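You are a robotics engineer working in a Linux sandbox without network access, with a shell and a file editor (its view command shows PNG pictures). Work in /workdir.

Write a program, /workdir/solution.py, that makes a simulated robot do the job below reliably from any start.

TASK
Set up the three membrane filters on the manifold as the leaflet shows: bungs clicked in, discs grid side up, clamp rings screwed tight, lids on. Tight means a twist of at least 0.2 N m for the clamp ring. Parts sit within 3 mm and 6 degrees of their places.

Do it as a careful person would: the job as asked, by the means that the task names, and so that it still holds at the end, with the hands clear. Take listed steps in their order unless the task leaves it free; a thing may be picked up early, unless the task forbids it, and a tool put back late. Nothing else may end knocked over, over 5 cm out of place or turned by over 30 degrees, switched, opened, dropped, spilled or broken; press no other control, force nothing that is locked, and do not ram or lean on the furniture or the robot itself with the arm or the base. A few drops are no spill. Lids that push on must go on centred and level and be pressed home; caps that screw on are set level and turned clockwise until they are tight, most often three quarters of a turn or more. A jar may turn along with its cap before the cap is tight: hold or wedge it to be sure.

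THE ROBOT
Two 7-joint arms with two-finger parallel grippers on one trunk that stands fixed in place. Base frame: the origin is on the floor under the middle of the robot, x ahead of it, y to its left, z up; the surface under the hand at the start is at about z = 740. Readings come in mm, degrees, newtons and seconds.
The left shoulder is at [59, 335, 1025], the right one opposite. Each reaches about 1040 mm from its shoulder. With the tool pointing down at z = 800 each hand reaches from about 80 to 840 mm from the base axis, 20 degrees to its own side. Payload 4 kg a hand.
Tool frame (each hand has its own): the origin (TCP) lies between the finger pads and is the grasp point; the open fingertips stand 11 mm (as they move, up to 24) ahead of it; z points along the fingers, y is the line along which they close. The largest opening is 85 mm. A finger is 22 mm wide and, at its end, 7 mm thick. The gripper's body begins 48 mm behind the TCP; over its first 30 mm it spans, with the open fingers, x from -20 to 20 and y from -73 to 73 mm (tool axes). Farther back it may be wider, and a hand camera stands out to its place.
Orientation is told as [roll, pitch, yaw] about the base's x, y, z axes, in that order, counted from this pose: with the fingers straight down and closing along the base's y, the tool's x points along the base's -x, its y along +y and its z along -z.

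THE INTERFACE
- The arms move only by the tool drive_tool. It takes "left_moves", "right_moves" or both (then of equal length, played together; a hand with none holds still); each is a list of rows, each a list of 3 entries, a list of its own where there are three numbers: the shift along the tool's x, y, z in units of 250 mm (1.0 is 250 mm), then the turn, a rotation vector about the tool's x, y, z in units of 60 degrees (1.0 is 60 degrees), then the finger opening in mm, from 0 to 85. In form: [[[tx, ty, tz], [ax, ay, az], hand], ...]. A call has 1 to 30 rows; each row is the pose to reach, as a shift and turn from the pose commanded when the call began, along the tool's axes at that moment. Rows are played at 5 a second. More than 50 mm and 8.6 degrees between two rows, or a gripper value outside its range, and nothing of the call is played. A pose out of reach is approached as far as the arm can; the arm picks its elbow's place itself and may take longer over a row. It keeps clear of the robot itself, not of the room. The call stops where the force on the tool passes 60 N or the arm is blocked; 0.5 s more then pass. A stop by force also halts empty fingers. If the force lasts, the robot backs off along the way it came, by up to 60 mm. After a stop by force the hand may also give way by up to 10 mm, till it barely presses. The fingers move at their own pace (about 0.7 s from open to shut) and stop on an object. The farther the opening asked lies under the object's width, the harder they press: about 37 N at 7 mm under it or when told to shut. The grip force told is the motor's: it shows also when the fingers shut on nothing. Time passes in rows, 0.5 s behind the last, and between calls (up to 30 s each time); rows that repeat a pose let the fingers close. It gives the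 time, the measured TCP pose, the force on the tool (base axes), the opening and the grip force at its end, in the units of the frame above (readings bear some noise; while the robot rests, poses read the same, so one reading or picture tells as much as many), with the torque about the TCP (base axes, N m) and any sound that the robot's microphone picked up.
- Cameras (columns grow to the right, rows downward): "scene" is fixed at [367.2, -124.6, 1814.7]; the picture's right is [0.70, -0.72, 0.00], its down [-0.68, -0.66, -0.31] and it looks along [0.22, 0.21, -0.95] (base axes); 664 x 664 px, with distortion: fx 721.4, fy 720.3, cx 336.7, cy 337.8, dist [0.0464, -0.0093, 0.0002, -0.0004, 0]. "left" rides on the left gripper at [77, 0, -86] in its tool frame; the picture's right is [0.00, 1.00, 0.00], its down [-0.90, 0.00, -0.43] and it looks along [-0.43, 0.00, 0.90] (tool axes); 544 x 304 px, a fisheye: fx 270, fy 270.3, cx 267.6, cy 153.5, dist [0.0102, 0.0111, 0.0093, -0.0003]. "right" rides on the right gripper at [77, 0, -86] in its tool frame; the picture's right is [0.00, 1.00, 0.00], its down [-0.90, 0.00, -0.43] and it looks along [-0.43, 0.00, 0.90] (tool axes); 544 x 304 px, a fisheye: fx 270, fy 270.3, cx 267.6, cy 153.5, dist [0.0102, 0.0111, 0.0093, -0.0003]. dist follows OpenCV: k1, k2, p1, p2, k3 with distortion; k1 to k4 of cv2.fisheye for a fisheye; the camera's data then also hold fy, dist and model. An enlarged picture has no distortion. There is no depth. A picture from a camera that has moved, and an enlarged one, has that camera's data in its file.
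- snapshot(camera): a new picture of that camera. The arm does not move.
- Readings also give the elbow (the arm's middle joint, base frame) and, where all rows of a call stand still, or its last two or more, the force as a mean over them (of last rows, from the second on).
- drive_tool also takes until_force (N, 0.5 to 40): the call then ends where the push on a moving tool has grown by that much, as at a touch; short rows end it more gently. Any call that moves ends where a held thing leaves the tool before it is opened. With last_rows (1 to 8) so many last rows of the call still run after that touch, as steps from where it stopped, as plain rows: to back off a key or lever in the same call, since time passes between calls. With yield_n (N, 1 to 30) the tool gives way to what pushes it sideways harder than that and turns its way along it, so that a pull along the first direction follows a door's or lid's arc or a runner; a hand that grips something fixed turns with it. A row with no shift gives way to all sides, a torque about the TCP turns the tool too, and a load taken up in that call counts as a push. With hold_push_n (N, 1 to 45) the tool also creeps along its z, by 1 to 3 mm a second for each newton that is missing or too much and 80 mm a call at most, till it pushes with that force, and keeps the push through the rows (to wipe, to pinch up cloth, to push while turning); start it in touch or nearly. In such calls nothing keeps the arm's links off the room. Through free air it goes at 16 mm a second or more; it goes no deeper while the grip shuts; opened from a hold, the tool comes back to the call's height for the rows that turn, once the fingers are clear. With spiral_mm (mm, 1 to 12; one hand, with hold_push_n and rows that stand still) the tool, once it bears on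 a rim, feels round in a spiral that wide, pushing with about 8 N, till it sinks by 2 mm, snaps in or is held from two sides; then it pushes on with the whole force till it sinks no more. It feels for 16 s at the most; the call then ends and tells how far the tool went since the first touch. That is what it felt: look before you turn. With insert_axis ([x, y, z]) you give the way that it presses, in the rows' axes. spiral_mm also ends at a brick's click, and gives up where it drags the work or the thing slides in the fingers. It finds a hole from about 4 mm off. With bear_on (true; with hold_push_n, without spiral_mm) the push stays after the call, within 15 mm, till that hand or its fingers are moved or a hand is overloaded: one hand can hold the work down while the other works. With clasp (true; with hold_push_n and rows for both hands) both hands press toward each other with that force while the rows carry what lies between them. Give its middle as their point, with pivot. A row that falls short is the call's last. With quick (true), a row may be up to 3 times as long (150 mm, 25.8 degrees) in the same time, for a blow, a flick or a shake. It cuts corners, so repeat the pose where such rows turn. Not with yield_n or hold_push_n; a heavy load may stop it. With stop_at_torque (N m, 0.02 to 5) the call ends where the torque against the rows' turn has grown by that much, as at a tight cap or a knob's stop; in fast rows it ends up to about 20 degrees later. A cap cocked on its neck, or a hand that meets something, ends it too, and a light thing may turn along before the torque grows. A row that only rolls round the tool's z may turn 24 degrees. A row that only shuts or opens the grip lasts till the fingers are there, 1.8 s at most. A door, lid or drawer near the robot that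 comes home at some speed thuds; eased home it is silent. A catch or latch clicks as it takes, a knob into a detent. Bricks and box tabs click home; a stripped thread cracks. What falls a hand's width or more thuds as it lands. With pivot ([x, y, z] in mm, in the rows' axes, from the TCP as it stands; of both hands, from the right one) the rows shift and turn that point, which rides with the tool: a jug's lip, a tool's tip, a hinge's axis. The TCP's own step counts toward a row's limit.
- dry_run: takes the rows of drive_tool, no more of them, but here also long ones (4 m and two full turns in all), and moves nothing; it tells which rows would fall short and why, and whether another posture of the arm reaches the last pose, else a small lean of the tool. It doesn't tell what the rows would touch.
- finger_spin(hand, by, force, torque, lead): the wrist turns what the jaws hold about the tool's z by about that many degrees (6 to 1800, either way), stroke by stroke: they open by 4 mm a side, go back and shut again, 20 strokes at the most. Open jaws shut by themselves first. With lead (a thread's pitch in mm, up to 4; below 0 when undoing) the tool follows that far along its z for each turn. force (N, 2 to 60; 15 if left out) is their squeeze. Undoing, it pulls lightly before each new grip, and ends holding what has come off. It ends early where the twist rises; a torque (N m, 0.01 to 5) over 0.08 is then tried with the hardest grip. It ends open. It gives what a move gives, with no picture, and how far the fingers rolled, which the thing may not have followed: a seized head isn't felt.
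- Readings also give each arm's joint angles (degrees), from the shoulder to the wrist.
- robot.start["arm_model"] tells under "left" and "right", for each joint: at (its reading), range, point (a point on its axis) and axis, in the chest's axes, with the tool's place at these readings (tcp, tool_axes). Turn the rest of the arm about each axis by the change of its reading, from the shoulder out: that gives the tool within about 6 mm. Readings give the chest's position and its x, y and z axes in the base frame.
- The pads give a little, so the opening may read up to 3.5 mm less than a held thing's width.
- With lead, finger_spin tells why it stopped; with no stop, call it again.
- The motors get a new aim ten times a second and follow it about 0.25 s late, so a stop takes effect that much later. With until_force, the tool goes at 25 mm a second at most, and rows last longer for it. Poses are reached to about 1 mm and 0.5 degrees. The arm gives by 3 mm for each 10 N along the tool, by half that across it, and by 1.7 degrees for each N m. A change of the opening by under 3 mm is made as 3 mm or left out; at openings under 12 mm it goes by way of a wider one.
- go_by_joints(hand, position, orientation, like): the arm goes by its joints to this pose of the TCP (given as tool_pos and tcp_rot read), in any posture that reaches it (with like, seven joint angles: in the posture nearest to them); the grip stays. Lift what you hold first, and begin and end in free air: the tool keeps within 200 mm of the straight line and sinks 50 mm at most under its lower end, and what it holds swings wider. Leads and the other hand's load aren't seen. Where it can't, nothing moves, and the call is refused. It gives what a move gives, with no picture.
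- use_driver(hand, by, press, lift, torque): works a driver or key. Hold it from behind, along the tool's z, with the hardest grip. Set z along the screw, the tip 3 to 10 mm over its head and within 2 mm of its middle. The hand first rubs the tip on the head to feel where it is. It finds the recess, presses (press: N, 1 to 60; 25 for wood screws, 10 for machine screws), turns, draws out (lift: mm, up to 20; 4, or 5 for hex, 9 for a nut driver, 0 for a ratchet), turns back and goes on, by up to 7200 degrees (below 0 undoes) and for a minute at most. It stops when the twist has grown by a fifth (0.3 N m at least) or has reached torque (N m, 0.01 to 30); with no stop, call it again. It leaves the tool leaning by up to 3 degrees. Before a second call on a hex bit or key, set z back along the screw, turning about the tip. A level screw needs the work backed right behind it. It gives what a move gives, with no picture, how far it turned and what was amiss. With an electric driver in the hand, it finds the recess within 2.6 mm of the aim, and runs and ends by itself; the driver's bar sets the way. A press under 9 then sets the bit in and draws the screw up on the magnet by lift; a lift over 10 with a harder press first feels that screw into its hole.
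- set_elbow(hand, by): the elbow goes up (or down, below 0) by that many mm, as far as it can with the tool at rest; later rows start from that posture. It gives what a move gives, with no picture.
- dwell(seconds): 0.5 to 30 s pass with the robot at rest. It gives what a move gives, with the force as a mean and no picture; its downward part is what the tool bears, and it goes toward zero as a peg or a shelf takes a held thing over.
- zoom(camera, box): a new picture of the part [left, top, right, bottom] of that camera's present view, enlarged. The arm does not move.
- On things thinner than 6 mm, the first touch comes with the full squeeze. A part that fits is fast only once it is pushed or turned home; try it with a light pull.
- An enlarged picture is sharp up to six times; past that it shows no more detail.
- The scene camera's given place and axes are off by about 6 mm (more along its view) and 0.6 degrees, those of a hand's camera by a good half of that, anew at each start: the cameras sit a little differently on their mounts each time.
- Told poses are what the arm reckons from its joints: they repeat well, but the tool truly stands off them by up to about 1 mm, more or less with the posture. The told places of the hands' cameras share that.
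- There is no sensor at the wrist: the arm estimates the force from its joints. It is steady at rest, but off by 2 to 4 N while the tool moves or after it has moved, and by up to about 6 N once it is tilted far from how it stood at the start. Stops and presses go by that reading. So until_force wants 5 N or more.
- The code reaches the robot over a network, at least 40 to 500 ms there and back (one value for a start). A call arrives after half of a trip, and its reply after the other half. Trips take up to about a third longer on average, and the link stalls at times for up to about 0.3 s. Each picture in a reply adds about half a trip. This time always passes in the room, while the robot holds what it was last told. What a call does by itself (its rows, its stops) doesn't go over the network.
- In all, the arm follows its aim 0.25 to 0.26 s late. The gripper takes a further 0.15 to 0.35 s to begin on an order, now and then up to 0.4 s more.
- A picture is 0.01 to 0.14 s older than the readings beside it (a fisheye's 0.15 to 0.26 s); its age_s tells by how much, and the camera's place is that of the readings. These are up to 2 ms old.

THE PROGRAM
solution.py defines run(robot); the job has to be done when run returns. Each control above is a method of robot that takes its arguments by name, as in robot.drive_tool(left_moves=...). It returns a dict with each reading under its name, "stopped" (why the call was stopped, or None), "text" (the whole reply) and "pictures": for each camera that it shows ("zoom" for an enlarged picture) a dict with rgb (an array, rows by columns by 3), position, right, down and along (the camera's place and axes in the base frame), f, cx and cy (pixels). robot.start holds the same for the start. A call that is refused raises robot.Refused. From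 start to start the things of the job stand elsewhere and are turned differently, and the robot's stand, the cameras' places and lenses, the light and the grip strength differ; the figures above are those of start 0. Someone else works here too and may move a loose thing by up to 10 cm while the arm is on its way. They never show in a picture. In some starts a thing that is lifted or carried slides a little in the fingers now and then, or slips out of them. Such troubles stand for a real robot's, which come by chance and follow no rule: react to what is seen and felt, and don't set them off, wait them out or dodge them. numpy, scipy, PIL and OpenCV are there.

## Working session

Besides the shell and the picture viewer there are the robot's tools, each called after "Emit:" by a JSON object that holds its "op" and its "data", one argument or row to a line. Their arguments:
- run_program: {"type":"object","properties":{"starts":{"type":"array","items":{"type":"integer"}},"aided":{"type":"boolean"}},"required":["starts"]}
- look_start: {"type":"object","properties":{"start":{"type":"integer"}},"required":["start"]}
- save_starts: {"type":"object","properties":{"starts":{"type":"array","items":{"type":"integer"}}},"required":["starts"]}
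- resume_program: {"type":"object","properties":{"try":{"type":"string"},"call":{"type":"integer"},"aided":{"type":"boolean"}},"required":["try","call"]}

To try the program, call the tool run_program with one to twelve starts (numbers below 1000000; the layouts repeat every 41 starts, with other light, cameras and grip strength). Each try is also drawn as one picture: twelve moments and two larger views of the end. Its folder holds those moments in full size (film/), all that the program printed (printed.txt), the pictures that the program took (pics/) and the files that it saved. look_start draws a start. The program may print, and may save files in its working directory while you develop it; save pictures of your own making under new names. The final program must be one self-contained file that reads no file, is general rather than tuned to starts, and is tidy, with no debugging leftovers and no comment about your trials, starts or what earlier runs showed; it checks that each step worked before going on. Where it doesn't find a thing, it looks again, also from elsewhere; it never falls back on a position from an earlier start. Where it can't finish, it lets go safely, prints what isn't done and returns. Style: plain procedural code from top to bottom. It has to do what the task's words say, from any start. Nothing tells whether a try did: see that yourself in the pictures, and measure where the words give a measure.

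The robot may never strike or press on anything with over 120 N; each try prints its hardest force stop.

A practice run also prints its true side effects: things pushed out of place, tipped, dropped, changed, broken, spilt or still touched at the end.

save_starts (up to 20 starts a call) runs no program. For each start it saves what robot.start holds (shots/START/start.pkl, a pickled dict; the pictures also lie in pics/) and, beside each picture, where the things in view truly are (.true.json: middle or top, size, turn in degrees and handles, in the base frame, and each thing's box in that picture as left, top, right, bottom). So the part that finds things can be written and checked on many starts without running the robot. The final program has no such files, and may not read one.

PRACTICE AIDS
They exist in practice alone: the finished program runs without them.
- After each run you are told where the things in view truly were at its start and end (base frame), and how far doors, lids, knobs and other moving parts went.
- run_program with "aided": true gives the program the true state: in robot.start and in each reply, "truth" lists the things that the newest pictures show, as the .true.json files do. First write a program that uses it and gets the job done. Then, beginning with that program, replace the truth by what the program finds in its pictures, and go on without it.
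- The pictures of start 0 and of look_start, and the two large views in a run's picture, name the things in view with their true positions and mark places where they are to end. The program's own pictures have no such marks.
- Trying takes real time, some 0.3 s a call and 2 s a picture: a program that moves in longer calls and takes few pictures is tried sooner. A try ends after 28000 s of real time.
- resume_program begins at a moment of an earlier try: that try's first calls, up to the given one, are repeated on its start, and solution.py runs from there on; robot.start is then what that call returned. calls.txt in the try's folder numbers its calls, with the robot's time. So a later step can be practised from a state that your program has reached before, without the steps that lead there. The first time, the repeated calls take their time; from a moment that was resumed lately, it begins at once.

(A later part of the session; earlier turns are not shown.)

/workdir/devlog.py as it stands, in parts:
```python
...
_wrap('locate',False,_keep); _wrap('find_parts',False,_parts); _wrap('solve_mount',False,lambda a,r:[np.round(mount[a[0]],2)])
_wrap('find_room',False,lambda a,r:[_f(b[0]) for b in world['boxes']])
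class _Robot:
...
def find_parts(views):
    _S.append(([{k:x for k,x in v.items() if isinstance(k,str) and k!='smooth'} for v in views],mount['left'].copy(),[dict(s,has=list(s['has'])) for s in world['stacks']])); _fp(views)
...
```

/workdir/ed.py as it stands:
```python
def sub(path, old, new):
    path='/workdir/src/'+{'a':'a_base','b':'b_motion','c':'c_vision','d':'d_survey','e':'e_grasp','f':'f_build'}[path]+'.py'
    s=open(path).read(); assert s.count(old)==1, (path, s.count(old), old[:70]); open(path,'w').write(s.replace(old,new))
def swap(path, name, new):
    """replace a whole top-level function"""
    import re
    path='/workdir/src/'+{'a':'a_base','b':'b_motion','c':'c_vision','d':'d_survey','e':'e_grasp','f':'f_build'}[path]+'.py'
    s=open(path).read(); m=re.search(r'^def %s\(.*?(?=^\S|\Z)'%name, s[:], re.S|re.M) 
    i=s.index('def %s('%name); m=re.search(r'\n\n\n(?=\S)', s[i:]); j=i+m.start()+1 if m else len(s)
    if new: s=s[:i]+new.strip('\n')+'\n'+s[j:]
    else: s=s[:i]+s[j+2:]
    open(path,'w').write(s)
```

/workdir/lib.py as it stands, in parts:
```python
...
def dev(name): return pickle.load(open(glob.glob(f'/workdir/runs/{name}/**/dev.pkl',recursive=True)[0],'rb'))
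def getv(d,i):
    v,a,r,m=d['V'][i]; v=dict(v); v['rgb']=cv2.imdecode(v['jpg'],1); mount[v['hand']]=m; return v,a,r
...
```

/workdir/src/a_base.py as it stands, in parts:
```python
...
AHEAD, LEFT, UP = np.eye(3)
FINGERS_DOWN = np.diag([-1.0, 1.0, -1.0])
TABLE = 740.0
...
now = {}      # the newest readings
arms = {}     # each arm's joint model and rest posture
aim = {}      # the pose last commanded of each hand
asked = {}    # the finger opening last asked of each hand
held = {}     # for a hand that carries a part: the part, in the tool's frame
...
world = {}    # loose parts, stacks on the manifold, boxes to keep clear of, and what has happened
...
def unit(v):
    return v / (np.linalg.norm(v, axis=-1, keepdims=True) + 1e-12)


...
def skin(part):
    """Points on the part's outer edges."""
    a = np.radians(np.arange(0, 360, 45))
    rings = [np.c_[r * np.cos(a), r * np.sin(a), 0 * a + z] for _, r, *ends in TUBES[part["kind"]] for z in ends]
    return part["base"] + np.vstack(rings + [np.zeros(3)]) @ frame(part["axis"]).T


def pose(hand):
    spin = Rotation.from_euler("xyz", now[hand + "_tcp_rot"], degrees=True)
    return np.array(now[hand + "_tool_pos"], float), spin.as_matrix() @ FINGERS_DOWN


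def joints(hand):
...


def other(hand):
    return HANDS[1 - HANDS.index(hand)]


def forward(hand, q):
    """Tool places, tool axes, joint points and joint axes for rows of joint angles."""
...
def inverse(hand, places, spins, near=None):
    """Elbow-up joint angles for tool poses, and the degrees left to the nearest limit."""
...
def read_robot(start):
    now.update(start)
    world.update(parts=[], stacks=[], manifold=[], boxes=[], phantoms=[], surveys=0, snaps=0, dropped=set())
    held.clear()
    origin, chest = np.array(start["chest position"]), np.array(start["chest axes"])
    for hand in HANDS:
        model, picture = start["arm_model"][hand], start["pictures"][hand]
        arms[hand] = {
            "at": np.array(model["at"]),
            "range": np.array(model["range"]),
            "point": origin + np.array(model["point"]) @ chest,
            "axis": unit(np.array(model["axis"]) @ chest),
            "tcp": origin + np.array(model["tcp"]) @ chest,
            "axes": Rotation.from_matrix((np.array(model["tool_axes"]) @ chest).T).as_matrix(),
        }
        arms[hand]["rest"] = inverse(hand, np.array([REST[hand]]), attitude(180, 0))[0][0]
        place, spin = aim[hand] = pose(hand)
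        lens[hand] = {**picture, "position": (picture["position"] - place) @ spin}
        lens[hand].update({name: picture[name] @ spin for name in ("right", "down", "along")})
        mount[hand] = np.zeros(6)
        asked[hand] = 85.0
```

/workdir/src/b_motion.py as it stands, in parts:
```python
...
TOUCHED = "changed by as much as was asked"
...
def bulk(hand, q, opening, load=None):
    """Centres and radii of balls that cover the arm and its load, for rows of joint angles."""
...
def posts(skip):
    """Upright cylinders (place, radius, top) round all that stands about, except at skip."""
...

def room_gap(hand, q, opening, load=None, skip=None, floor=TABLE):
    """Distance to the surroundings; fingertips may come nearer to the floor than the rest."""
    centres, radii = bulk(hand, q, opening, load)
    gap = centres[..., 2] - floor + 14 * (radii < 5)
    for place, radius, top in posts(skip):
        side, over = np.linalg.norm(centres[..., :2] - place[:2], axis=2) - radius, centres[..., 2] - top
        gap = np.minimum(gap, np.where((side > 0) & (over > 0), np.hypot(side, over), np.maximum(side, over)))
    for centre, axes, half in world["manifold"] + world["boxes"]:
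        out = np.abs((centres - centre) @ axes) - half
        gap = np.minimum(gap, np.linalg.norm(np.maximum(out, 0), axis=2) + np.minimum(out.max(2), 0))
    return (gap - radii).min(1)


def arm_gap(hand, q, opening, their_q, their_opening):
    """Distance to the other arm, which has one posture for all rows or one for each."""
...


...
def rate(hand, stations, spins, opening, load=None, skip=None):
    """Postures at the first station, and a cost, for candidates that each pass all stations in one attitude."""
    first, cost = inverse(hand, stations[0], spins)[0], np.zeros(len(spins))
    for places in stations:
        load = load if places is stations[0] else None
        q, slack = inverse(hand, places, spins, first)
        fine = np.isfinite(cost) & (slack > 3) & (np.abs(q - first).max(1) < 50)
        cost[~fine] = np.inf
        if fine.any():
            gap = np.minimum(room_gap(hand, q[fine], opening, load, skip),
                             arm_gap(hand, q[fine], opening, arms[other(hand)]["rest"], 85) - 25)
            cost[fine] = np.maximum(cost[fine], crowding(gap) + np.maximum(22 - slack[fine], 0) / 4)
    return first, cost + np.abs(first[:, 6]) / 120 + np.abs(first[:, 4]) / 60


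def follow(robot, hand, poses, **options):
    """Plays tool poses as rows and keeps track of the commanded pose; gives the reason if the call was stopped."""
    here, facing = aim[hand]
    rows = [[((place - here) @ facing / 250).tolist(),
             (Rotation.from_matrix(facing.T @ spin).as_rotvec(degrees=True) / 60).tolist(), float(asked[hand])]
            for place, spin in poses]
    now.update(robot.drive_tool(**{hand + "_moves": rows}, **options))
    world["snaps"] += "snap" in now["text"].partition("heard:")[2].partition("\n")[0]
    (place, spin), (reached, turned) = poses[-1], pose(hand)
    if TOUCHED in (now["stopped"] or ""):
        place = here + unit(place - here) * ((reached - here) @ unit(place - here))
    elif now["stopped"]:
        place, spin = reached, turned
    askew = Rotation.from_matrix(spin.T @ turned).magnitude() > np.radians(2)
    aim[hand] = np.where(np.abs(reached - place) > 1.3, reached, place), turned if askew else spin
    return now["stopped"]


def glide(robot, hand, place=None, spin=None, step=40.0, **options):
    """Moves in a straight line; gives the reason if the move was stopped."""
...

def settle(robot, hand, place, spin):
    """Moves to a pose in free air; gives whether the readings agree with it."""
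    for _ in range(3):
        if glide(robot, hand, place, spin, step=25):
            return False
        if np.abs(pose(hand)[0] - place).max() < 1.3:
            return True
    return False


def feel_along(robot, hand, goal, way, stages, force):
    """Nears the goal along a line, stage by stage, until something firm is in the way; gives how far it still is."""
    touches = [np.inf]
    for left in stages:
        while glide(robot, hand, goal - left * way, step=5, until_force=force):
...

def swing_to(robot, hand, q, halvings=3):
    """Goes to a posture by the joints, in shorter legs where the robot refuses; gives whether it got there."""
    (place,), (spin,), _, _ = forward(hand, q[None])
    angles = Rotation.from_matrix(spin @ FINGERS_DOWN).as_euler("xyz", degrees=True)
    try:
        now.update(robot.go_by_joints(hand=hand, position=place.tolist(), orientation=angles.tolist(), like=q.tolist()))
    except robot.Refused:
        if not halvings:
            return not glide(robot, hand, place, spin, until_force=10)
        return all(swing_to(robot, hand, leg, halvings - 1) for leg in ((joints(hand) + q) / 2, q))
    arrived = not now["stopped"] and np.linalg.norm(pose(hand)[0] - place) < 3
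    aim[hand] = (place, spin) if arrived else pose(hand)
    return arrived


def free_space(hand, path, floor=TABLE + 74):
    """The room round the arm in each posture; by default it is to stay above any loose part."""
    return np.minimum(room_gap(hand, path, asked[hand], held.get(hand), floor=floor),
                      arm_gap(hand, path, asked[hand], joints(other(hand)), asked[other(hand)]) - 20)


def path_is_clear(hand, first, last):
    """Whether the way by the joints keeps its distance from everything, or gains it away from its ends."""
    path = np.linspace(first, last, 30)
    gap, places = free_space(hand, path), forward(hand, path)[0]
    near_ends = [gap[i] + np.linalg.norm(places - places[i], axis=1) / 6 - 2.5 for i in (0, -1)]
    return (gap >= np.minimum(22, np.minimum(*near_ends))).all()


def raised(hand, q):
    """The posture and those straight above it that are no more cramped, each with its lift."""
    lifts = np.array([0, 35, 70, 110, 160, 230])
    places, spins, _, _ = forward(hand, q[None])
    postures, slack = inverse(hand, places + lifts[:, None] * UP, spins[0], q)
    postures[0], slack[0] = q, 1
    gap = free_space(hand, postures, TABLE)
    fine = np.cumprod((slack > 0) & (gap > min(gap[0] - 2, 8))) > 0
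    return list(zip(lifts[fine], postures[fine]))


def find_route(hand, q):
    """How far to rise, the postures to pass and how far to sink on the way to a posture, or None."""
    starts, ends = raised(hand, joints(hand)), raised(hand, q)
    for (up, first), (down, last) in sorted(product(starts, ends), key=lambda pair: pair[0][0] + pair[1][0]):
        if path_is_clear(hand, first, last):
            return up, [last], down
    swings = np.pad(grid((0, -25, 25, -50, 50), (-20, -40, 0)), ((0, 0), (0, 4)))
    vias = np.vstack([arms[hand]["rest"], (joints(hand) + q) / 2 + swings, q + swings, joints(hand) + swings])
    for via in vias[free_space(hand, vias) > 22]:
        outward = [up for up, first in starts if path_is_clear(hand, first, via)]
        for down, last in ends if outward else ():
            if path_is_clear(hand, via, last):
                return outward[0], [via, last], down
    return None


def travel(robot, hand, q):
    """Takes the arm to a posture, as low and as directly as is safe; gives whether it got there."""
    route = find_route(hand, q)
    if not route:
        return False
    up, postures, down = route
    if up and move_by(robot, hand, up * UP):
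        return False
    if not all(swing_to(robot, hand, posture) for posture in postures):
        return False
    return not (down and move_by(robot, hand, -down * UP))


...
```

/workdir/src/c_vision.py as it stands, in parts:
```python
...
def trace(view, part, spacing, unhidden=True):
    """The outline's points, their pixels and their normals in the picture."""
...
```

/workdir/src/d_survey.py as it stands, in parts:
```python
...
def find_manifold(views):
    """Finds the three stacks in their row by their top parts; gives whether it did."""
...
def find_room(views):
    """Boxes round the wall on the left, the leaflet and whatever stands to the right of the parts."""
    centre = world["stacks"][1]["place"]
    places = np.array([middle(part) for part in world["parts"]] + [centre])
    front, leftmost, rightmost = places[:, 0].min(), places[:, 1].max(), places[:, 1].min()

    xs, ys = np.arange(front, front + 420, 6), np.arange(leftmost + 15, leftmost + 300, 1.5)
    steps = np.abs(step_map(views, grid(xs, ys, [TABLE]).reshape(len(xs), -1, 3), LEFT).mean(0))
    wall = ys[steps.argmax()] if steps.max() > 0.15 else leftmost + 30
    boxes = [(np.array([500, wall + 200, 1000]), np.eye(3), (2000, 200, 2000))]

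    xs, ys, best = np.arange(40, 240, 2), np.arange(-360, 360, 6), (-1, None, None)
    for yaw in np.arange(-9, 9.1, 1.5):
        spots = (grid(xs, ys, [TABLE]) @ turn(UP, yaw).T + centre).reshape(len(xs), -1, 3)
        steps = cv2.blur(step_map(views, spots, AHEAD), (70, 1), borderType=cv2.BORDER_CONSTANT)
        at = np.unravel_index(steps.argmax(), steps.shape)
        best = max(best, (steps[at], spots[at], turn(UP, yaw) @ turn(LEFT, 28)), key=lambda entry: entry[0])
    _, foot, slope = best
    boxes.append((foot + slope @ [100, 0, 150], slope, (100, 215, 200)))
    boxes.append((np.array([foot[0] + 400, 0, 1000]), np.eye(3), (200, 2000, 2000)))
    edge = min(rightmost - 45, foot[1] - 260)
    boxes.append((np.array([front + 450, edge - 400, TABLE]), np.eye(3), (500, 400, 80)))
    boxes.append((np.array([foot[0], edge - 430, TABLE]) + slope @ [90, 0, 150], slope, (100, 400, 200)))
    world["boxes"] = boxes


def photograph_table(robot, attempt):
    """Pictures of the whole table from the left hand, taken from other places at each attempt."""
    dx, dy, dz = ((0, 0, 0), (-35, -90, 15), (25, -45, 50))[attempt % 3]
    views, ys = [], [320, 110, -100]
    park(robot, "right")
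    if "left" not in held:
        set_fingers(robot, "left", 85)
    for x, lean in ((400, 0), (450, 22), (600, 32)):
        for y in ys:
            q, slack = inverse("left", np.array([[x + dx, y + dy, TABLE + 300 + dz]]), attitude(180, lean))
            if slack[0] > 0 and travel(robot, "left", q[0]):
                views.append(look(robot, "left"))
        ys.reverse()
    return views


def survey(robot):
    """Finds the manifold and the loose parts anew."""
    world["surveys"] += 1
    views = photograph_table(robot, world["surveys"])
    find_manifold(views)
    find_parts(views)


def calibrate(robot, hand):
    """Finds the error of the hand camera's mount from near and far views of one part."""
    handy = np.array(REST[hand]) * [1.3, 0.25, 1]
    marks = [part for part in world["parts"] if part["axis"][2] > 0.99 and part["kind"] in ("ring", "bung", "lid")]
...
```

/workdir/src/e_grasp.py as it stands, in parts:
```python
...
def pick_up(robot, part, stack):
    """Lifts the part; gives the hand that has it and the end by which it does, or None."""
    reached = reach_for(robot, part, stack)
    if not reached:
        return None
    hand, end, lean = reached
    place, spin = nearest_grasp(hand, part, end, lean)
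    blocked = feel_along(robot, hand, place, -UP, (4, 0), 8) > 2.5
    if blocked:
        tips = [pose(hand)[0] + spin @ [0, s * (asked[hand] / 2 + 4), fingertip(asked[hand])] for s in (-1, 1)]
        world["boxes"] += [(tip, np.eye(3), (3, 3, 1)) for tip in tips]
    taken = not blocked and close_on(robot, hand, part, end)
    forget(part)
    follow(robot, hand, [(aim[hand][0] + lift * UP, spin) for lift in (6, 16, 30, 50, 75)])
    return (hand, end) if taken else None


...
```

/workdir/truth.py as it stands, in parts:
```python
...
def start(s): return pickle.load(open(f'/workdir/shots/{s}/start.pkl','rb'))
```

```bash
cd /workdir; cat > t11.py <<'E'
import re,glob,numpy as np
for f in sorted(glob.glob('runs/021_*/log.txt')+glob.glob('runs/018_*/log.txt')):
    L=open(f).read().split('\n'); 
    for i,l in enumerate(L):
        if '< close_on' in l and 'bung@' in l and l.endswith('True'):
            seg=L[i:i+32]; 
            loc=[s for s in seg if '< locate' in s and 'bung@' in s][:1]
            fe=[s for s in seg if '< feel_along' in s][:1]
            if not loc or not fe: continue
            v=re.findall(r'bung@\[([^]]*)\]\^\[([^]]*)\]',loc[0])
            if len(v)<2: continue
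            a=np.array(v[0][0].split(),float); b=np.array(v[1][0].split(),float)
            j=seg.index(fe[0]); mv=[s for s in seg[:j] if '. d' in s][-4:]
            yaw=float(re.findall(r'\] \[([^]]*)\]',mv[-1])[0].split(',')[2])
            c,s=np.cos(np.radians(yaw)),np.sin(np.radians(yaw)); d=b-a
            print(f[5:16],'dtool %.1f %.1f %.1f'%(-(c*d[0]+s*d[1]),-s*d[0]+c*d[1],d[2]),'tilt',v[1][1],'res',fe[0].split()[-1],' '.join(re.search(r'F \[[^]]*\] op [\d.]+',m).group(0).replace(' ','') for m in mv[-3:]))
E
python t11.py
```

```text
018_start0/ dtool -0.8 -0.1 -0.7 tilt -0.1 0.2 res 10.34 F[-0.6,-0.9,-0.4]op32.7 F[-1.0,-1.1,0.5]op32.7 F[0.1,-0.3,0.2]op32.3
018_start0/ dtool -0.6 0.5 -1.9 tilt -0.5 0.5 res 9.15 F[0.0,-0.9,2.0]op32.7 F[-1.6,-1.1,0.3]op32.7 F[-0.4,-0.6,-0.7]op32.7
018_start0/ dtool -0.3 0.4 -0.9 tilt -0.1 -0.0 res 0.67 F[-1.5,-0.9,1.6]op33.1 F[-1.8,0.1,3.7]op33.1 F[-2.8,0.1,6.8]op35.0
018_start0/ dtool -1.1 0.5 -3.7 tilt -0.0 0.7 res 10.36 F[-0.7,1.1,1.7]op33.8 F[-0.6,1.8,1.0]op33.8 F[-0.8,1.5,0.8]op33.8
018_start10 dtool -2.1 -0.2 -2.5 tilt -0.3 -0.4 res 9.27 F[0.2,-0.1,0.3]op32.8 F[-0.8,0.6,0.9]op32.8 F[0.2,0.7,1.5]op32.5
018_start10 dtool -1.3 0.2 -1.4 tilt -0.4 -0.8 res 10.28 F[0.0,0.3,1.3]op32.8 F[1.1,0.5,1.8]op32.8 F[0.5,0.1,1.0]op32.8
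018_start10 dtool -2.2 0.2 -2.2 tilt 0.8 -0.4 res 9.07 F[-0.7,1.3,1.4]op32.8 F[0.0,1.4,0.4]op32.8 F[0.5,1.4,0.3]op32.8
018_start10 dtool -5.7 1.2 -4.9 tilt 2.5 -0.3 res 11.31 F[0.0,0.6,0.9]op32.8 F[-0.5,1.5,1.3]op32.8 F[0.6,1.3,1.3]op32.5
018_start10 dtool -2.3 -0.4 -2.4 tilt -0.0 0.1 res 9.27 F[-0.7,0.5,0.7]op34.8 F[-0.5,1.2,0.6]op34.8 F[-1.0,0.7,0.7]op34.8
018_start10 dtool -3.1 0.5 -1.6 tilt 1.1 -1.0 res 10.94 F[-1.2,1.5,0.6]op34.0 F[-1.7,1.1,0.3]op34.0 F[-2.1,1.9,0.3]op34.0
018_start4/ dtool -2.2 -0.2 -2.2 tilt 0.2 -0.0 res 9.70 F[0.9,0.6,0.8]op32.3 F[0.3,2.1,0.0]op32.3 F[0.3,1.9,0.3]op32.3
018_start4/ dtool -2.1 -0.1 -1.3 tilt -0.2 -0.2 res 10.97 F[0.1,-0.4,2.6]op32.3 F[0.6,0.1,2.0]op32.3 F[-0.1,-0.3,1.9]op32.3
018_start4/ dtool -2.3 -1.7 -1.2 tilt -0.1 -0.9 res 10.36 F[-0.5,0.3,0.8]op32.3 F[-0.8,0.3,1.3]op32.3 F[-2.1,0.0,1.1]op31.9
018_start4/ dtool -1.4 0.4 -1.6 tilt -0.1 0.2 res 10.37 F[-0.9,0.2,-1.2]op32.3 F[-2.0,1.5,-0.8]op32.3 F[-1.0,2.5,-0.1]op32.3
018_start4/ dtool -2.3 -0.2 -1.9 tilt -0.2 -0.6 res 10.41 F[-1.4,-0.7,0.2]op32.8 F[-1.8,0.2,2.9]op32.8 F[-1.9,-1.1,1.5]op32.8
018_start4/ dtool -1.4 0.4 -2.1 tilt 0.3 0.1 res 9.88 F[-1.4,-1.3,0.8]op32.3 F[-1.2,-1.5,1.1]op32.3 F[-1.8,-1.7,0.5]op32.3
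018_start4/ dtool -2.3 -0.4 -1.3 tilt 0.7 0.0 res 9.71 F[-1.2,0.0,0.8]op32.3 F[-1.2,-1.3,1.0]op32.3 F[-1.7,-0.7,0.3]op32.3
018_start4/ dtool -1.9 0.4 -2.8 tilt -0.1 0.8 res 10.35 F[-2.3,0.4,1.0]op32.3 F[-2.9,-0.4,1.9]op31.9 F[-2.3,-0.5,2.6]op31.9
018_start4/ dtool -1.7 0.2 -1.4 tilt 0.1 0.2 res 9.69 F[-1.4,0.9,-0.5]op34.8 F[-1.4,0.6,-0.2]op34.8 F[-0.9,0.6,0.0]op34.8
021_start0/ dtool -0.3 0.1 0.4 tilt 0.4 -0.2 res 1.17 F[-1.0,0.3,-1.0]op32.7 F[-0.9,-0.1,0.4]op34.6 F[-0.2,-0.1,0.1]op34.6
021_start0/ dtool -0.2 0.1 0.5 tilt 0.1 0.1 res 1.70 F[-1.1,0.1,-0.2]op32.7 F[-1.0,0.0,0.4]op33.8 F[-0.6,-0.1,0.6]op33.8
021_start0/ dtool 0.9 0.1 0.0 tilt -0.8 0.3 res 1.22 F[-0.3,0.9,1.3]op33.4 F[0.9,-0.8,2.0]op33.8 F[0.6,-0.6,2.3]op33.8
021_start10 dtool -0.9 -0.1 -0.3 tilt -0.4 -0.5 res 10.11 F[-0.8,1.1,0.4]op32.8 F[-0.8,1.7,0.3]op32.8 F[-0.2,0.9,1.0]op32.5
021_start10 dtool -0.7 0.6 0.0 tilt 0.6 0.4 res 10.28 F[-0.3,-0.1,1.3]op34.8 F[-2.1,1.0,1.7]op34.8 F[0.2,1.6,0.3]op34.8
021_start10 dtool -0.2 -0.2 -4.5 tilt -0.3 -0.2 res 0.48 F[0.7,0.6,0.6]op33.5 F[-1.4,-0.4,2.4]op33.5 F[-1.5,-0.3,2.6]op33.5
021_start10 dtool -1.5 -0.0 -1.3 tilt 0.0 -0.0 res -0.21 F[-0.5,1.4,-0.9]op33.5 F[-1.0,1.5,-0.5]op34.0 F[-2.1,2.4,0.7]op34.0
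021_start14 dtool 0.1 -0.7 0.9 tilt 0.9 -0.6 res 10.37 F[-0.2,1.1,-0.3]op32.6 F[-0.2,0.8,0.4]op32.6 F[0.4,0.6,-1.0]op32.3
021_start14 dtool -1.9 -0.9 -1.4 tilt 0.5 -0.2 res 10.13 F[0.2,0.7,0.4]op34.3 F[-0.8,0.6,1.0]op34.3 F[-0.8,0.0,-0.3]op34.3
021_start14 dtool -1.8 0.3 -1.4 tilt 0.2 0.0 res 10.28 F[-0.1,0.8,1.3]op34.7 F[1.3,2.4,-0.6]op34.7 F[0.3,2.0,0.3]op34.7
021_start14 dtool -1.7 -0.6 -1.7 tilt -0.4 0.5 res 0.29 F[1.0,0.1,-0.6]op34.7 F[1.0,0.3,1.2]op34.7 F[0.5,1.9,5.5]op34.7
021_start19 dtool -1.1 0.1 -0.9 tilt 0.8 -0.2 res 9.49 F[1.8,0.4,0.9]op32.6 F[-0.3,0.1,-0.3]op32.6 F[1.1,-0.1,0.5]op32.6
021_start19 dtool -0.7 -0.0 -0.6 tilt 0.6 -0.2 res 10.76 F[3.3,1.4,0.7]op32.0 F[2.4,1.0,0.3]op32.0 F[1.7,1.2,0.4]op32.0
021_start19 dtool -2.3 -0.6 -1.6 tilt 1.1 -0.4 res 8.47 F[0.1,-0.7,-0.8]op34.7 F[1.5,-1.2,-0.2]op34.7 F[1.9,-1.0,-1.3]op34.7
021_start19 dtool -1.0 0.3 -0.7 tilt 0.3 0.2 res 0.28 F[-0.9,-0.1,-1.5]op33.7 F[-1.3,-1.2,-0.9]op33.7 F[-2.7,-2.0,3.5]op33.7
021_start23 dtool -0.3 -0.7 -0.9 tilt 0.4 -0.2 res 9.80 F[0.9,0.4,1.3]op32.8 F[0.0,0.4,0.0]op32.8 F[0.2,-0.1,1.1]op32.8
021_start23 dtool -1.9 -1.7 -3.2 tilt 0.4 -0.0 res 0.27 F[1.5,0.2,0.6]op34.8 F[-0.7,1.4,1.0]op34.8 F[-2.6,1.9,5.3]op34.8
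021_start23 dtool -2.0 -1.3 -2.8 tilt -0.4 -0.1 res 1.22 F[0.7,-0.3,0.7]op33.9 F[0.3,1.2,0.3]op33.9 F[0.0,0.9,0.8]op33.9
021_start26 dtool 0.5 0.1 0.8 tilt -0.4 0.3 res 2.07 F[-2.1,1.0,1.5]op32.4 F[-0.3,1.9,0.7]op33.6 F[-1.4,1.3,-0.1]op33.6
021_start26 dtool -0.3 0.1 -0.4 tilt 0.5 0.5 res 0.71 F[0.3,-0.2,3.3]op32.8 F[0.3,2.5,0.2]op34.4 F[0.3,2.6,0.4]op34.4
021_start26 dtool -0.0 0.1 -0.5 tilt -0.1 0.2 res 1.59 F[-2.0,-0.5,0.5]op34.0 F[0.1,1.2,1.3]op34.0 F[-0.1,2.2,1.0]op34.0
021_start31 dtool -1.0 1.0 -0.4 tilt 0.6 -0.3 res -0.20 F[-0.3,-1.9,-0.4]op34.6 F[-0.6,-0.3,1.4]op34.6 F[-2.4,-0.1,6.1]op34.6
021_start31 dtool -0.6 0.8 -0.6 tilt 0.6 0.2 res 9.49 F[-1.2,-0.6,0.6]op32.7 F[-1.7,-0.9,0.3]op32.7 F[-1.5,-1.2,-0.2]op32.7
021_start31 dtool -1.2 0.5 -3.4 tilt 0.1 0.4 res 0.08 F[-0.8,-1.5,0.0]op34.0 F[-0.9,-1.8,0.3]op34.3 F[-0.4,-1.5,3.8]op34.3
021_start33 dtool -0.5 0.4 -0.6 tilt 0.4 -0.2 res 10.30 F[-0.6,1.0,0.7]op33.7 F[-0.2,1.0,0.4]op34.1 F[-0.5,0.7,0.9]op34.1
021_start33 dtool -1.7 0.3 -2.8 tilt 0.6 0.2 res 0.22 F[-1.4,0.7,-0.6]op34.1 F[-0.9,0.7,0.1]op34.1 F[-2.7,1.2,4.2]op34.1
021_start33 dtool -2.5 -0.2 -0.8 tilt 0.4 -0.1 res 0.34 F[-1.9,0.1,-0.6]op32.3 F[-0.4,0.9,-0.1]op34.8 F[0.5,0.8,4.1]op34.8
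021_start37 dtool -1.8 0.2 -0.4 tilt -0.2 -0.1 res 10.70 F[0.4,0.5,2.3]op32.7 F[0.6,-0.6,0.3]op32.4 F[0.7,-0.1,-0.9]op32.4
021_start37 dtool -2.0 0.1 -1.9 tilt -0.1 0.1 res 10.44 F[0.8,-0.4,1.7]op32.7 F[0.9,-0.7,0.4]op32.4 F[1.3,-0.2,0.3]op32.4
021_start37 dtool -0.2 0.5 -0.6 tilt 0.6 -0.3 res 0.55 F[1.2,-0.1,1.3]op32.7 F[0.0,0.1,1.9]op34.5 F[0.2,-0.1,1.5]op34.5
021_start37 dtool -2.0 0.0 -1.6 tilt -0.2 -0.1 res 10.63 F[0.5,-1.2,0.5]op34.8 F[0.3,0.8,1.1]op34.8 F[0.9,0.5,0.7]op34.8
021_start37 dtool -1.8 0.1 -2.5 tilt 0.1 -0.8 res 10.41 F[0.2,-0.2,1.0]op34.8 F[0.7,-0.7,2.2]op34.8 F[0.7,-0.8,2.2]op34.8
021_start4/ dtool -0.7 0.3 0.3 tilt 0.9 0.1 res 9.14 F[-1.6,0.1,1.1]op32.3 F[-2.1,0.2,2.4]op32.3 F[-2.1,0.4,1.9]op32.3
021_start4/ dtool -0.4 0.0 0.7 tilt 0.1 0.3 res 0.85 F[-1.5,-0.4,2.0]op34.8 F[0.3,0.8,2.2]op34.8 F[0.6,0.5,1.8]op34.8
021_start4/ dtool -0.5 0.3 -0.3 tilt 0.5 0.5 res 0.94 F[-1.8,-0.6,1.1]op34.1 F[-1.3,-0.5,1.0]op34.1 F[-1.4,-0.6,0.7]op34.1
021_start5/ dtool -1.1 -0.1 -0.6 tilt -0.5 -0.8 res 9.64 F[0.2,0.0,0.9]op34.9 F[-0.7,-0.5,0.4]op34.9 F[-1.1,-0.2,0.6]op34.9
021_start5/ dtool -1.0 0.3 0.3 tilt 0.1 -0.7 res 10.84 F[-1.1,-0.5,1.3]op34.9 F[-0.8,0.3,2.3]op34.9 F[-1.0,-0.6,2.1]op34.9
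021_start5/ dtool -1.4 0.6 -0.5 tilt -0.4 -0.3 res 10.49 F[-0.6,0.7,0.5]op34.4 F[-0.6,0.0,1.9]op34.4 F[-0.2,-0.3,1.9]op34.4
021_start5/ dtool -0.8 -0.1 -0.8 tilt -0.3 0.2 res 10.33 F[-0.4,-0.5,1.4]op34.9 F[-0.2,-0.4,0.5]op34.9 F[0.4,0.1,0.7]op34.9
021_start5/ dtool 0.8 -0.1 0.5 tilt -1.1 0.3 res 1.54 F[-0.5,-0.8,0.7]op34.4 F[-0.7,-0.7,0.7]op34.4 F[-0.2,-0.8,0.5]op34.4
021_start5/ dtool 0.4 -0.2 0.3 tilt -1.3 0.6 res 2.37 F[0.4,-0.2,1.0]op33.6 F[0.0,-0.5,1.2]op34.0 F[-0.4,-0.5,1.4]op34.0
021_start5/ dtool -0.7 0.0 0.1 tilt 0.0 0.7 res 0.77 F[0.4,-1.3,0.0]op34.0 F[-0.7,-1.0,1.3]op34.0 F[-0.9,-1.3,1.7]op34.0
021_start7/ dtool -0.8 0.3 -0.9 tilt 0.8 0.4 res 9.79 F[-0.5,0.1,0.6]op32.9 F[0.1,-0.3,0.3]op32.9 F[-0.4,0.6,-0.6]op32.9
021_start7/ dtool -0.9 0.1 -0.3 tilt 0.7 -0.0 res -0.20 F[0.1,-2.1,0.3]op34.6 F[-0.8,0.0,1.7]op34.6 F[-2.5,0.5,7.0]op34.6
021_start7/ dtool -0.6 -0.1 0.4 tilt 0.2 -0.4 res 0.54 F[-0.1,-0.1,-0.1]op34.3 F[0.5,-0.9,-0.7]op34.6 F[-0.5,0.4,5.0]op34.6
```

```bash
cd /workdir; cp solution.py /tmp/sol021.py; cp -r src src_021; cat > solution.py <<'E'
def run(robot):
    print(robot.start['left_tool_pos'], robot.start['text'][-300:])
    r=robot.drive_tool(left_moves=[[[0,0,0],[0,0,0],30]]*2, hold_push_n=12, spiral_mm=2.5, insert_axis=[0,0,1])
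    print(r['stopped'], r['text'][:1500])
    r=robot.drive_tool(left_moves=[[[0,0,0],[0,0,0],30]]*2)
    print(r['t'],r['left_tool_pos'], r['left_wrist_force'])
    r=robot.drive_tool(left_moves=[[[0,0,0],[0,0,0],46]]*2)
    print(r['t'],r['left_tool_pos'], r['left_wrist_force'])
    r=robot.drive_tool(left_moves=[[[0,0,-0.1],[0,0,0],46]]*2)
    print(r['t'],r['left_tool_pos'], r['left_wrist_force'])
E
```

```text
(no output)
```

Emit:
{"op": "resume_program", "data": {
  "try": "021_start5",
  "call": 106
}}

```text
start 5: the program ran to its end; ended at 209 s after 4 calls; force stops 0; side effects: none; picture: runs/022_start5/film.png
truly, at the start (base frame, mm): filter manifold middle [629.0, 105.0, 774.0], turned -91.0 degrees; filter holder middle [587.0, 445.0, 769.0], turned 115.0 degrees; membrane disc middle [349.0, 281.0, 758.0], turned -95.0 degrees; filter funnel middle [638.0, -155.0, 772.0], turned -94.0 degrees; funnel lid middle [536.0, -10.0, 754.0], turned 91.0 degrees; filter holder middle [436.0, 454.0, 769.0], turned 97.0 degrees; membrane disc middle [421.0, 275.0, 758.0], turned -95.0 degrees; filter funnel middle [471.0, -215.0, 772.0], turned 47.0 degrees; funnel lid middle [354.0, -100.0, 754.0], turned 91.0 degrees; filter holder middle [752.0, 366.0, 769.0], turned -127.0 degrees; membrane disc middle [493.0, 268.0, 758.0], turned -95.0 degrees; filter funnel middle [571.0, -166.0, 772.0], turned -90.0 degrees; funnel lid middle [652.0, -272.0, 754.0], turned -106.0 degrees; rubber bung middle [542.0, 107.0, 753.0], turned -13.0 degrees; clamp ring middle [374.0, 56.0, 750.0], turned 138.0 degrees; rubber bung middle [446.0, 183.0, 753.0], turned -107.0 degrees
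truly, at the end (base frame, mm): filter manifold middle [629.0, 105.0, 774.0], turned -91.0 degrees; filter holder middle [587.0, 445.0, 769.0], turned 115.0 degrees; membrane disc middle [349.0, 281.0, 758.0], turned -95.0 degrees; filter funnel middle [638.0, -155.0, 772.0], turned -94.0 degrees; funnel lid middle [536.0, -10.0, 754.0], turned 91.0 degrees; filter holder middle [436.0, 454.0, 769.0], turned 97.0 degrees; membrane disc middle [421.0, 275.0, 758.0], turned -95.0 degrees; filter funnel middle [471.0, -215.0, 772.0], turned 47.0 degrees; funnel lid middle [354.0, -100.0, 754.0], turned 91.0 degrees; filter holder middle [752.0, 366.0, 769.0], turned -127.0 degrees; membrane disc middle [493.0, 268.0, 758.0], turned -95.0 degrees; filter funnel middle [571.0, -166.0, 772.0], turned -90.0 degrees; funnel lid middle [652.0, -272.0, 754.0], turned -106.0 degrees; rubber bung middle [631.0, 200.0, 808.0], turned 2.0 degrees; clamp ring middle [374.0, 56.0, 750.0], turned 138.0 degrees; rubber bung middle [446.0, 183.0, 753.0], turned -107.0 degrees
[630.3, 199.7, 844.6]  about the tool's z of: [200.0, -210.0]
chest position: [0.0, -0.1, 1024.8]
chest axes: [[1.0, 0.0, 0.0], [0.0, 1.0, 0.0], [0.0, 0.0, 1.0]]
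stopped in row 2 (left hand): the force on the tool changed by as much as was asked; the commanded pose now lies on the row's line, as far along as the tool got
stopped in row 2 (left hand): it sank and bears again, or is held from two sides; the commanded pose is now the measured one t: 205.5
left_tool_pos: [630.2, 199.5, 834.8]
left_tcp_rot: [0.6, 0.1, 164.9]
left_wrist_force: [-1.4, -0.2, 1.4]
left_mean force: [-2.57, 0.16, 6.24]
left_ft_torque: [0.33, 0.08, -0.13]
left_opening: 34.9
left_finger_force: 20.0
left_joint angles: [12.4, 48.3, -0.1, 72.4, -0.5, 59.3, 2.9]
left_elbow: [367.9, 268.0, 1305.0]
right_tool_pos: [339.7, -430.0, 1120.0]
right_tcp_rot: [0.0, 0.1, 179.8]
right_wrist_force: [-0.3, 0.3, 0.7]
right_mean force: [-0.22, 0.23, 0.72]
right_ft_torque: [-0.19, 0.07, 0.07]
right_opening: 85.3
right_finger_force: 0.1
right_joint angles: [-17.8, -2.4, 2.1, 95.3, 0.0, 87.1, 19.6]
right_elbow: [41.9, -330.1, 1444.9]
left joints allow a turn about the tool's z of: [200.0, -210.0]
the left tool went since the first touch: [-0.1, -0.1, -9.8]
chest position: [0.0, -0.1, 1024.8]
chest axes: [[1.0, 0.0, 0.0], [0.0, 1.0, 0.0], [0.0, 0.0, 1.0]]
stopped in row 2 (left hand): it sank and bears again, or is held from two sides; the commanded pose is now the measured one
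206.5 [630.2, 199.5, 834.9] [-1.3, -0.3, 1.4]
207.9 [630.2, 199.5, 834.9] [-0.7, -0.3, 0.8]
208.9 [630.0, 199.7, 860.0] [0.3, 0.1, 0.5]
```

```bash
cd /workdir; cat > /tmp/e1.py <<'E'
from ed import *
swap('b','room_gap','''
def room_gaps(hand, q, opening, load=None, skip=None):
    """Distances to the table, which fingertips may come nearer, and to each post and box, for rows of joint angles."""
    centres, radii = bulk(hand, q, opening, load)
    gaps = [centres[..., 2] - TABLE + 14 * (radii < 5)]
    for place, radius, top in posts(skip):
        side, over = np.linalg.norm(centres[..., :2] - place[:2], axis=2) - radius, centres[..., 2] - top
        gaps.append(np.where((side > 0) & (over > 0), np.hypot(side, over), np.maximum(side, over)))
    for centre, axes, half in world["manifold"] + world["room"] + world["clutter"] + world["bumps"]:
        out = np.abs((centres - centre) @ axes) - half
        gaps.append(np.linalg.norm(np.maximum(out, 0), axis=2) + np.minimum(out.max(2), 0))
    return (np.array(gaps) - radii).min(2).T
''')
sub('b','np.minimum(room_gap(hand, q[fine], opening, load, skip),','np.minimum(room_gaps(hand, q[fine], opening, load, skip).min(1),')
swap('b','follow','''
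def follow(robot, hand, poses, **options):
    """Plays tool poses as rows and keeps track of the commanded pose; gives the reason if the call was stopped."""
    here, facing = aim[hand]
    rows = [[((place - here) @ facing / 250).tolist(),
             (Rotation.from_matrix(facing.T @ spin).as_rotvec(degrees=True) / 60).tolist(), float(asked[hand])]
            for place, spin in poses]
    now.update(robot.drive_tool(**{hand + "_moves": rows}, **options))
    world["snaps"] += "snap" in now["text"].partition("heard:")[2].partition("\\n")[0]
    place, spin = aim[hand] = poses[-1]
    if TOUCHED in (now["stopped"] or ""):
        way = unit(place - here)
        aim[hand] = here + way * ((pose(hand)[0] - here) @ way), spin
    elif now["stopped"] or "out of reach" in now["text"]:
        aim[hand] = pose(hand)
    return now["stopped"]
''')
swap('b','settle','''
def settle(robot, hand, place, spin):
    """Moves to a pose in free air; gives whether the readings agree with it."""
    for _ in range(3):
        if glide(robot, hand, place, spin, step=25):
            return False
        reached, turned = pose(hand)
        off = np.abs(reached - place) > 1.3
        askew = Rotation.from_matrix(spin.T @ turned).magnitude() > np.radians(2)
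        if not (off.any() or askew):
            return True
        aim[hand] = np.where(off, reached, place), turned if askew else spin
    return False
''')
swap('b','swing_to','''
def swing_to(robot, hand, q, halvings=4):
    """Goes to a posture by the joints, in legs short enough to be nearly straight; gives whether it got there."""
    path = np.linspace(joints(hand), q, 5)
    places, spins, _, _ = forward(hand, path)
    if not halvings or np.linalg.norm(places - np.linspace(places[0], places[-1], 5), axis=1).max() < 35:
        angles = Rotation.from_matrix(spins[-1] @ FINGERS_DOWN).as_euler("xyz", degrees=True)
        try:
            now.update(robot.go_by_joints(hand=hand, position=places[-1].tolist(), orientation=angles.tolist(),
                                          like=q.tolist()))
        except robot.Refused:
            pass
        else:
            arrived = not now["stopped"] and np.linalg.norm(pose(hand)[0] - places[-1]) < 4
            aim[hand] = (places[-1], spins[-1]) if arrived else pose(hand)
            return arrived
    return halvings > 0 and all(swing_to(robot, hand, leg, halvings - 1) for leg in path[[2, 4]])
''')
swap('b','free_space','''
def free_space(hand, path):
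    """For each posture, the room above where a loose part could be, to each thing and to the other arm."""
    gaps = room_gaps(hand, path, asked[hand], held.get(hand))
    gaps[:, 0] -= 66
    return np.c_[gaps, arm_gap(hand, path, asked[hand], joints(other(hand)), asked[other(hand)]) - 15]
''')
swap('b','path_is_clear','''
def path_is_clear(hand, first, last, margin):
    """Whether the way by the joints keeps this margin from each thing, or gains it away from its ends."""
    path = np.linspace(first, last, int(np.abs(last - first).max() / 4) + 6)
    gaps, places = free_space(hand, path), forward(hand, path)[0]
    near_ends = [gaps[i] + np.linalg.norm(places - places[i], axis=1)[:, None] * margin / 180 - 2.5 for i in (0, -1)]
    return (gaps >= np.minimum(margin, np.minimum(*near_ends))).all()
''')
swap('b','raised','''
def raised(hand, q):
    """The posture and those straight above it that are no more cramped, each with its lift; low ones are left out."""
    lifts = np.array([0, 35, 70, 110, 160, 230])
    places, spins, _, _ = forward(hand, q[None])
    postures, slack = inverse(hand, places + lifts[:, None] * UP, spins[0], q)
    postures[0], slack[0] = q, 1
    gaps = free_space(hand, postures)
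    fine = np.cumprod((slack > 0) & (gaps > np.minimum(gaps[0] - 2, 8)).all(1)) > 0
    high = fine & (gaps[:, 0] >= min(gaps[fine, 0].max(), 0))
    return list(zip(lifts[high], postures[high]))
''')
swap('b','find_route','''
def find_route(hand, q, margin):
    """How far to rise, the postures to pass and how far to sink on the way to a posture, or None."""
    here = joints(hand)
    starts, ends = raised(hand, here), raised(hand, q)
    for (up, first), (down, last) in sorted(product(starts, ends), key=lambda pair: pair[0][0] + pair[1][0]):
        if path_is_clear(hand, first, last, margin):
            return up, [last], down

    def length(*postures):
        return np.linalg.norm(np.diff([here, *postures, q], axis=0) * [1, 1, 1, 1, 0.4, 0.6, 0.2], axis=1).sum()

    scatter = np.random.default_rng(0).normal(size=(80, 7)) * [25, 20, 0, 20, 15, 20, 20]
    vias = np.vstack([centre + scatter for centre in (arms[hand]["rest"], starts[-1][1], ends[-1][1], (here + q) / 2)])
    vias = np.clip(vias, *(arms[hand]["range"] + [12, -12]).T)
    vias = sorted(vias[free_space(hand, vias).min(1) > margin], key=length)[:60]
    (up, first), (down, last) = starts[-1], ends[-1]
    outward = [via for via in vias if path_is_clear(hand, first, via, margin)]
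    inward = [via for via in vias if path_is_clear(hand, via, last, margin)]
    for a, b in sorted(product(outward, inward), key=lambda pair: length(*pair))[:100]:
        if path_is_clear(hand, a, b, margin):
            return up, [a, last] if a is b else [a, b, last], down
    return None
''')
sub('b','route = find_route(hand, q)\n','route = find_route(hand, q, 30) or find_route(hand, q, 12)\n')
sub('a','world.update(parts=[], stacks=[], manifold=[], boxes=[], phantoms=[], surveys=0, snaps=0, dropped=set())',
 'world.update(parts=[], phantoms=[], dropped=set(), stacks=[], surveys=0, snaps=0)\n    world.update(manifold=[], room=[], clutter=[], bumps=[])')
sub('e','world["boxes"] += [','world["bumps"] += [')
s=open('/workdir/src/d_survey.py').read()
i=s.index('    boxes.append((foot + slope'); j=s.index('def photograph_table')
s=s[:i]+'''    edge = min(rightmost - 45, foot[1] - 260)
    world["room"] = [(np.array([500, wall + 200, 1000]), np.eye(3), (2000, 200, 2000)),
                     (np.array([foot[0] + 400, 0, 1000]), np.eye(3), (200, 2000, 2000)),
                     (foot + slope @ [100, 0, 150], slope, (100, 215, 200))]
    world["clutter"] = [(np.array([front + 450, edge - 400, TABLE]), np.eye(3), (500, 400, 80)),
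                        (np.array([foot[0], edge - 430, TABLE]) + slope @ [90, 0, 150], slope, (100, 400, 200))]


'''+s[j:]
open('/workdir/src/d_survey.py','w').write(s)
sub('d','    boxes = [(np.array([500, wall + 200, 1000]), np.eye(3), (2000, 200, 2000))]\n','')
swap('d','survey','''
def survey(robot):
    """Finds the manifold and the loose parts anew; where a part has rolled to, nothing else stands."""
    world["surveys"] += 1
    views = photograph_table(robot, world["surveys"])
    find_manifold(views)
    find_parts(views)
    centre, _, half = world["clutter"][0]
    edge = min([centre[1] + half[1]] + [skin(part)[:, 1].min() - 25 for part in world["parts"]])
    world["clutter"] = [(place + (edge - centre[1] - half[1]) * LEFT, *rest) for place, *rest in world["clutter"]]
''')
E
python /tmp/e1.py; grep -n 'boxes' src/*.py t2.py devlog.py; cat t2.py; sed -i "s/world\['boxes'\]/world['room']+world['clutter']/" devlog.py
python - <<'E'
from lib import *
d=dev('021_start23'); v,a,r=getv(d,83)
import inspect
src=inspect.getsource(has_its_colour) if 0 else None
pix=trace(v,r,4,False)[1]
for sc in (0.92,1.0):
    m=np.zeros(v['rgb'].shape[:2],np.uint8); cv2.fillConvexPoly(m,cv2.convexHull(np.round(pix.mean(0)+(pix-pix.mean(0))*sc).astype(np.int32)),1)
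    own=v['rgb'][m>0]+1.0; R,G,B=(own/own.sum(1,keepdims=True)).T
    print(sc,np.mean((R-B>0.1)&(G-B>0.06)),np.mean((R-B>0.1)&(G-B>0.04)))
E
```

```text
src/a_base.py:68:world = {}    # loose parts, stacks on the manifold, boxes to keep clear of, and what has happened
devlog.py:36:_wrap('find_room',False,lambda a,r:[_f(b[0]) for b in world['boxes']])
from lib import *
import time,sys
for s in map(int,sys.argv[1:]):
    d=D(s); read_robot(d['start']); world.update(pickle.load(open(f'/tmp/w{s}.pkl','rb'))); out=[]; t0=time.time()
    for kind in ORDER[1:]:
        for st in world['stacks']:
            part=min([p for p in world['parts'] if p['kind']==kind],key=lambda p:apart(middle(p),st['place']))
            pl=plan_grasp(part,st,HANDS)
            out.append(f"{kind[0]}:"+(f"{pl[0][0].upper()}{pl[2]}{'v' if pl[1] else ''}" if pl else 'NONE'+str(middle(part).round())))
            forget(part)
            if pl and pl[1]:
                P,R,_,_=forward(pl[0],pl[3][None]); pp,ss=grasps(part,1,pl[2]); i=(ss*R[0]).sum((1,2)).argmax(); held[pl[0]]=relative(part,pp[i],ss[i]); asked[pl[0]]=36
                t1=time.time(); ph=plan_handover(pl[0],st); out.append(f"HO{ph and ph[2]}({time.time()-t1:.0f}s)"); held.clear()
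            st['has'].append(kind)
            if kind=='ring':
                t1=time.time(); ps=plan_screwing(st); out.append(f"[{ps[0][0].upper()} n{len(ps[1])-1} l{angle(-ps[1][0][1][:,2],UP):.0f} {time.time()-t1:.0f}s]" if ps else '[NONE]')
    print(s,' '.join(out),round(time.time()-t0),flush=True)
0.92 0.4708530514412144 0.47659947145227705
1.0 0.552492432411365 0.5573902537253322
```

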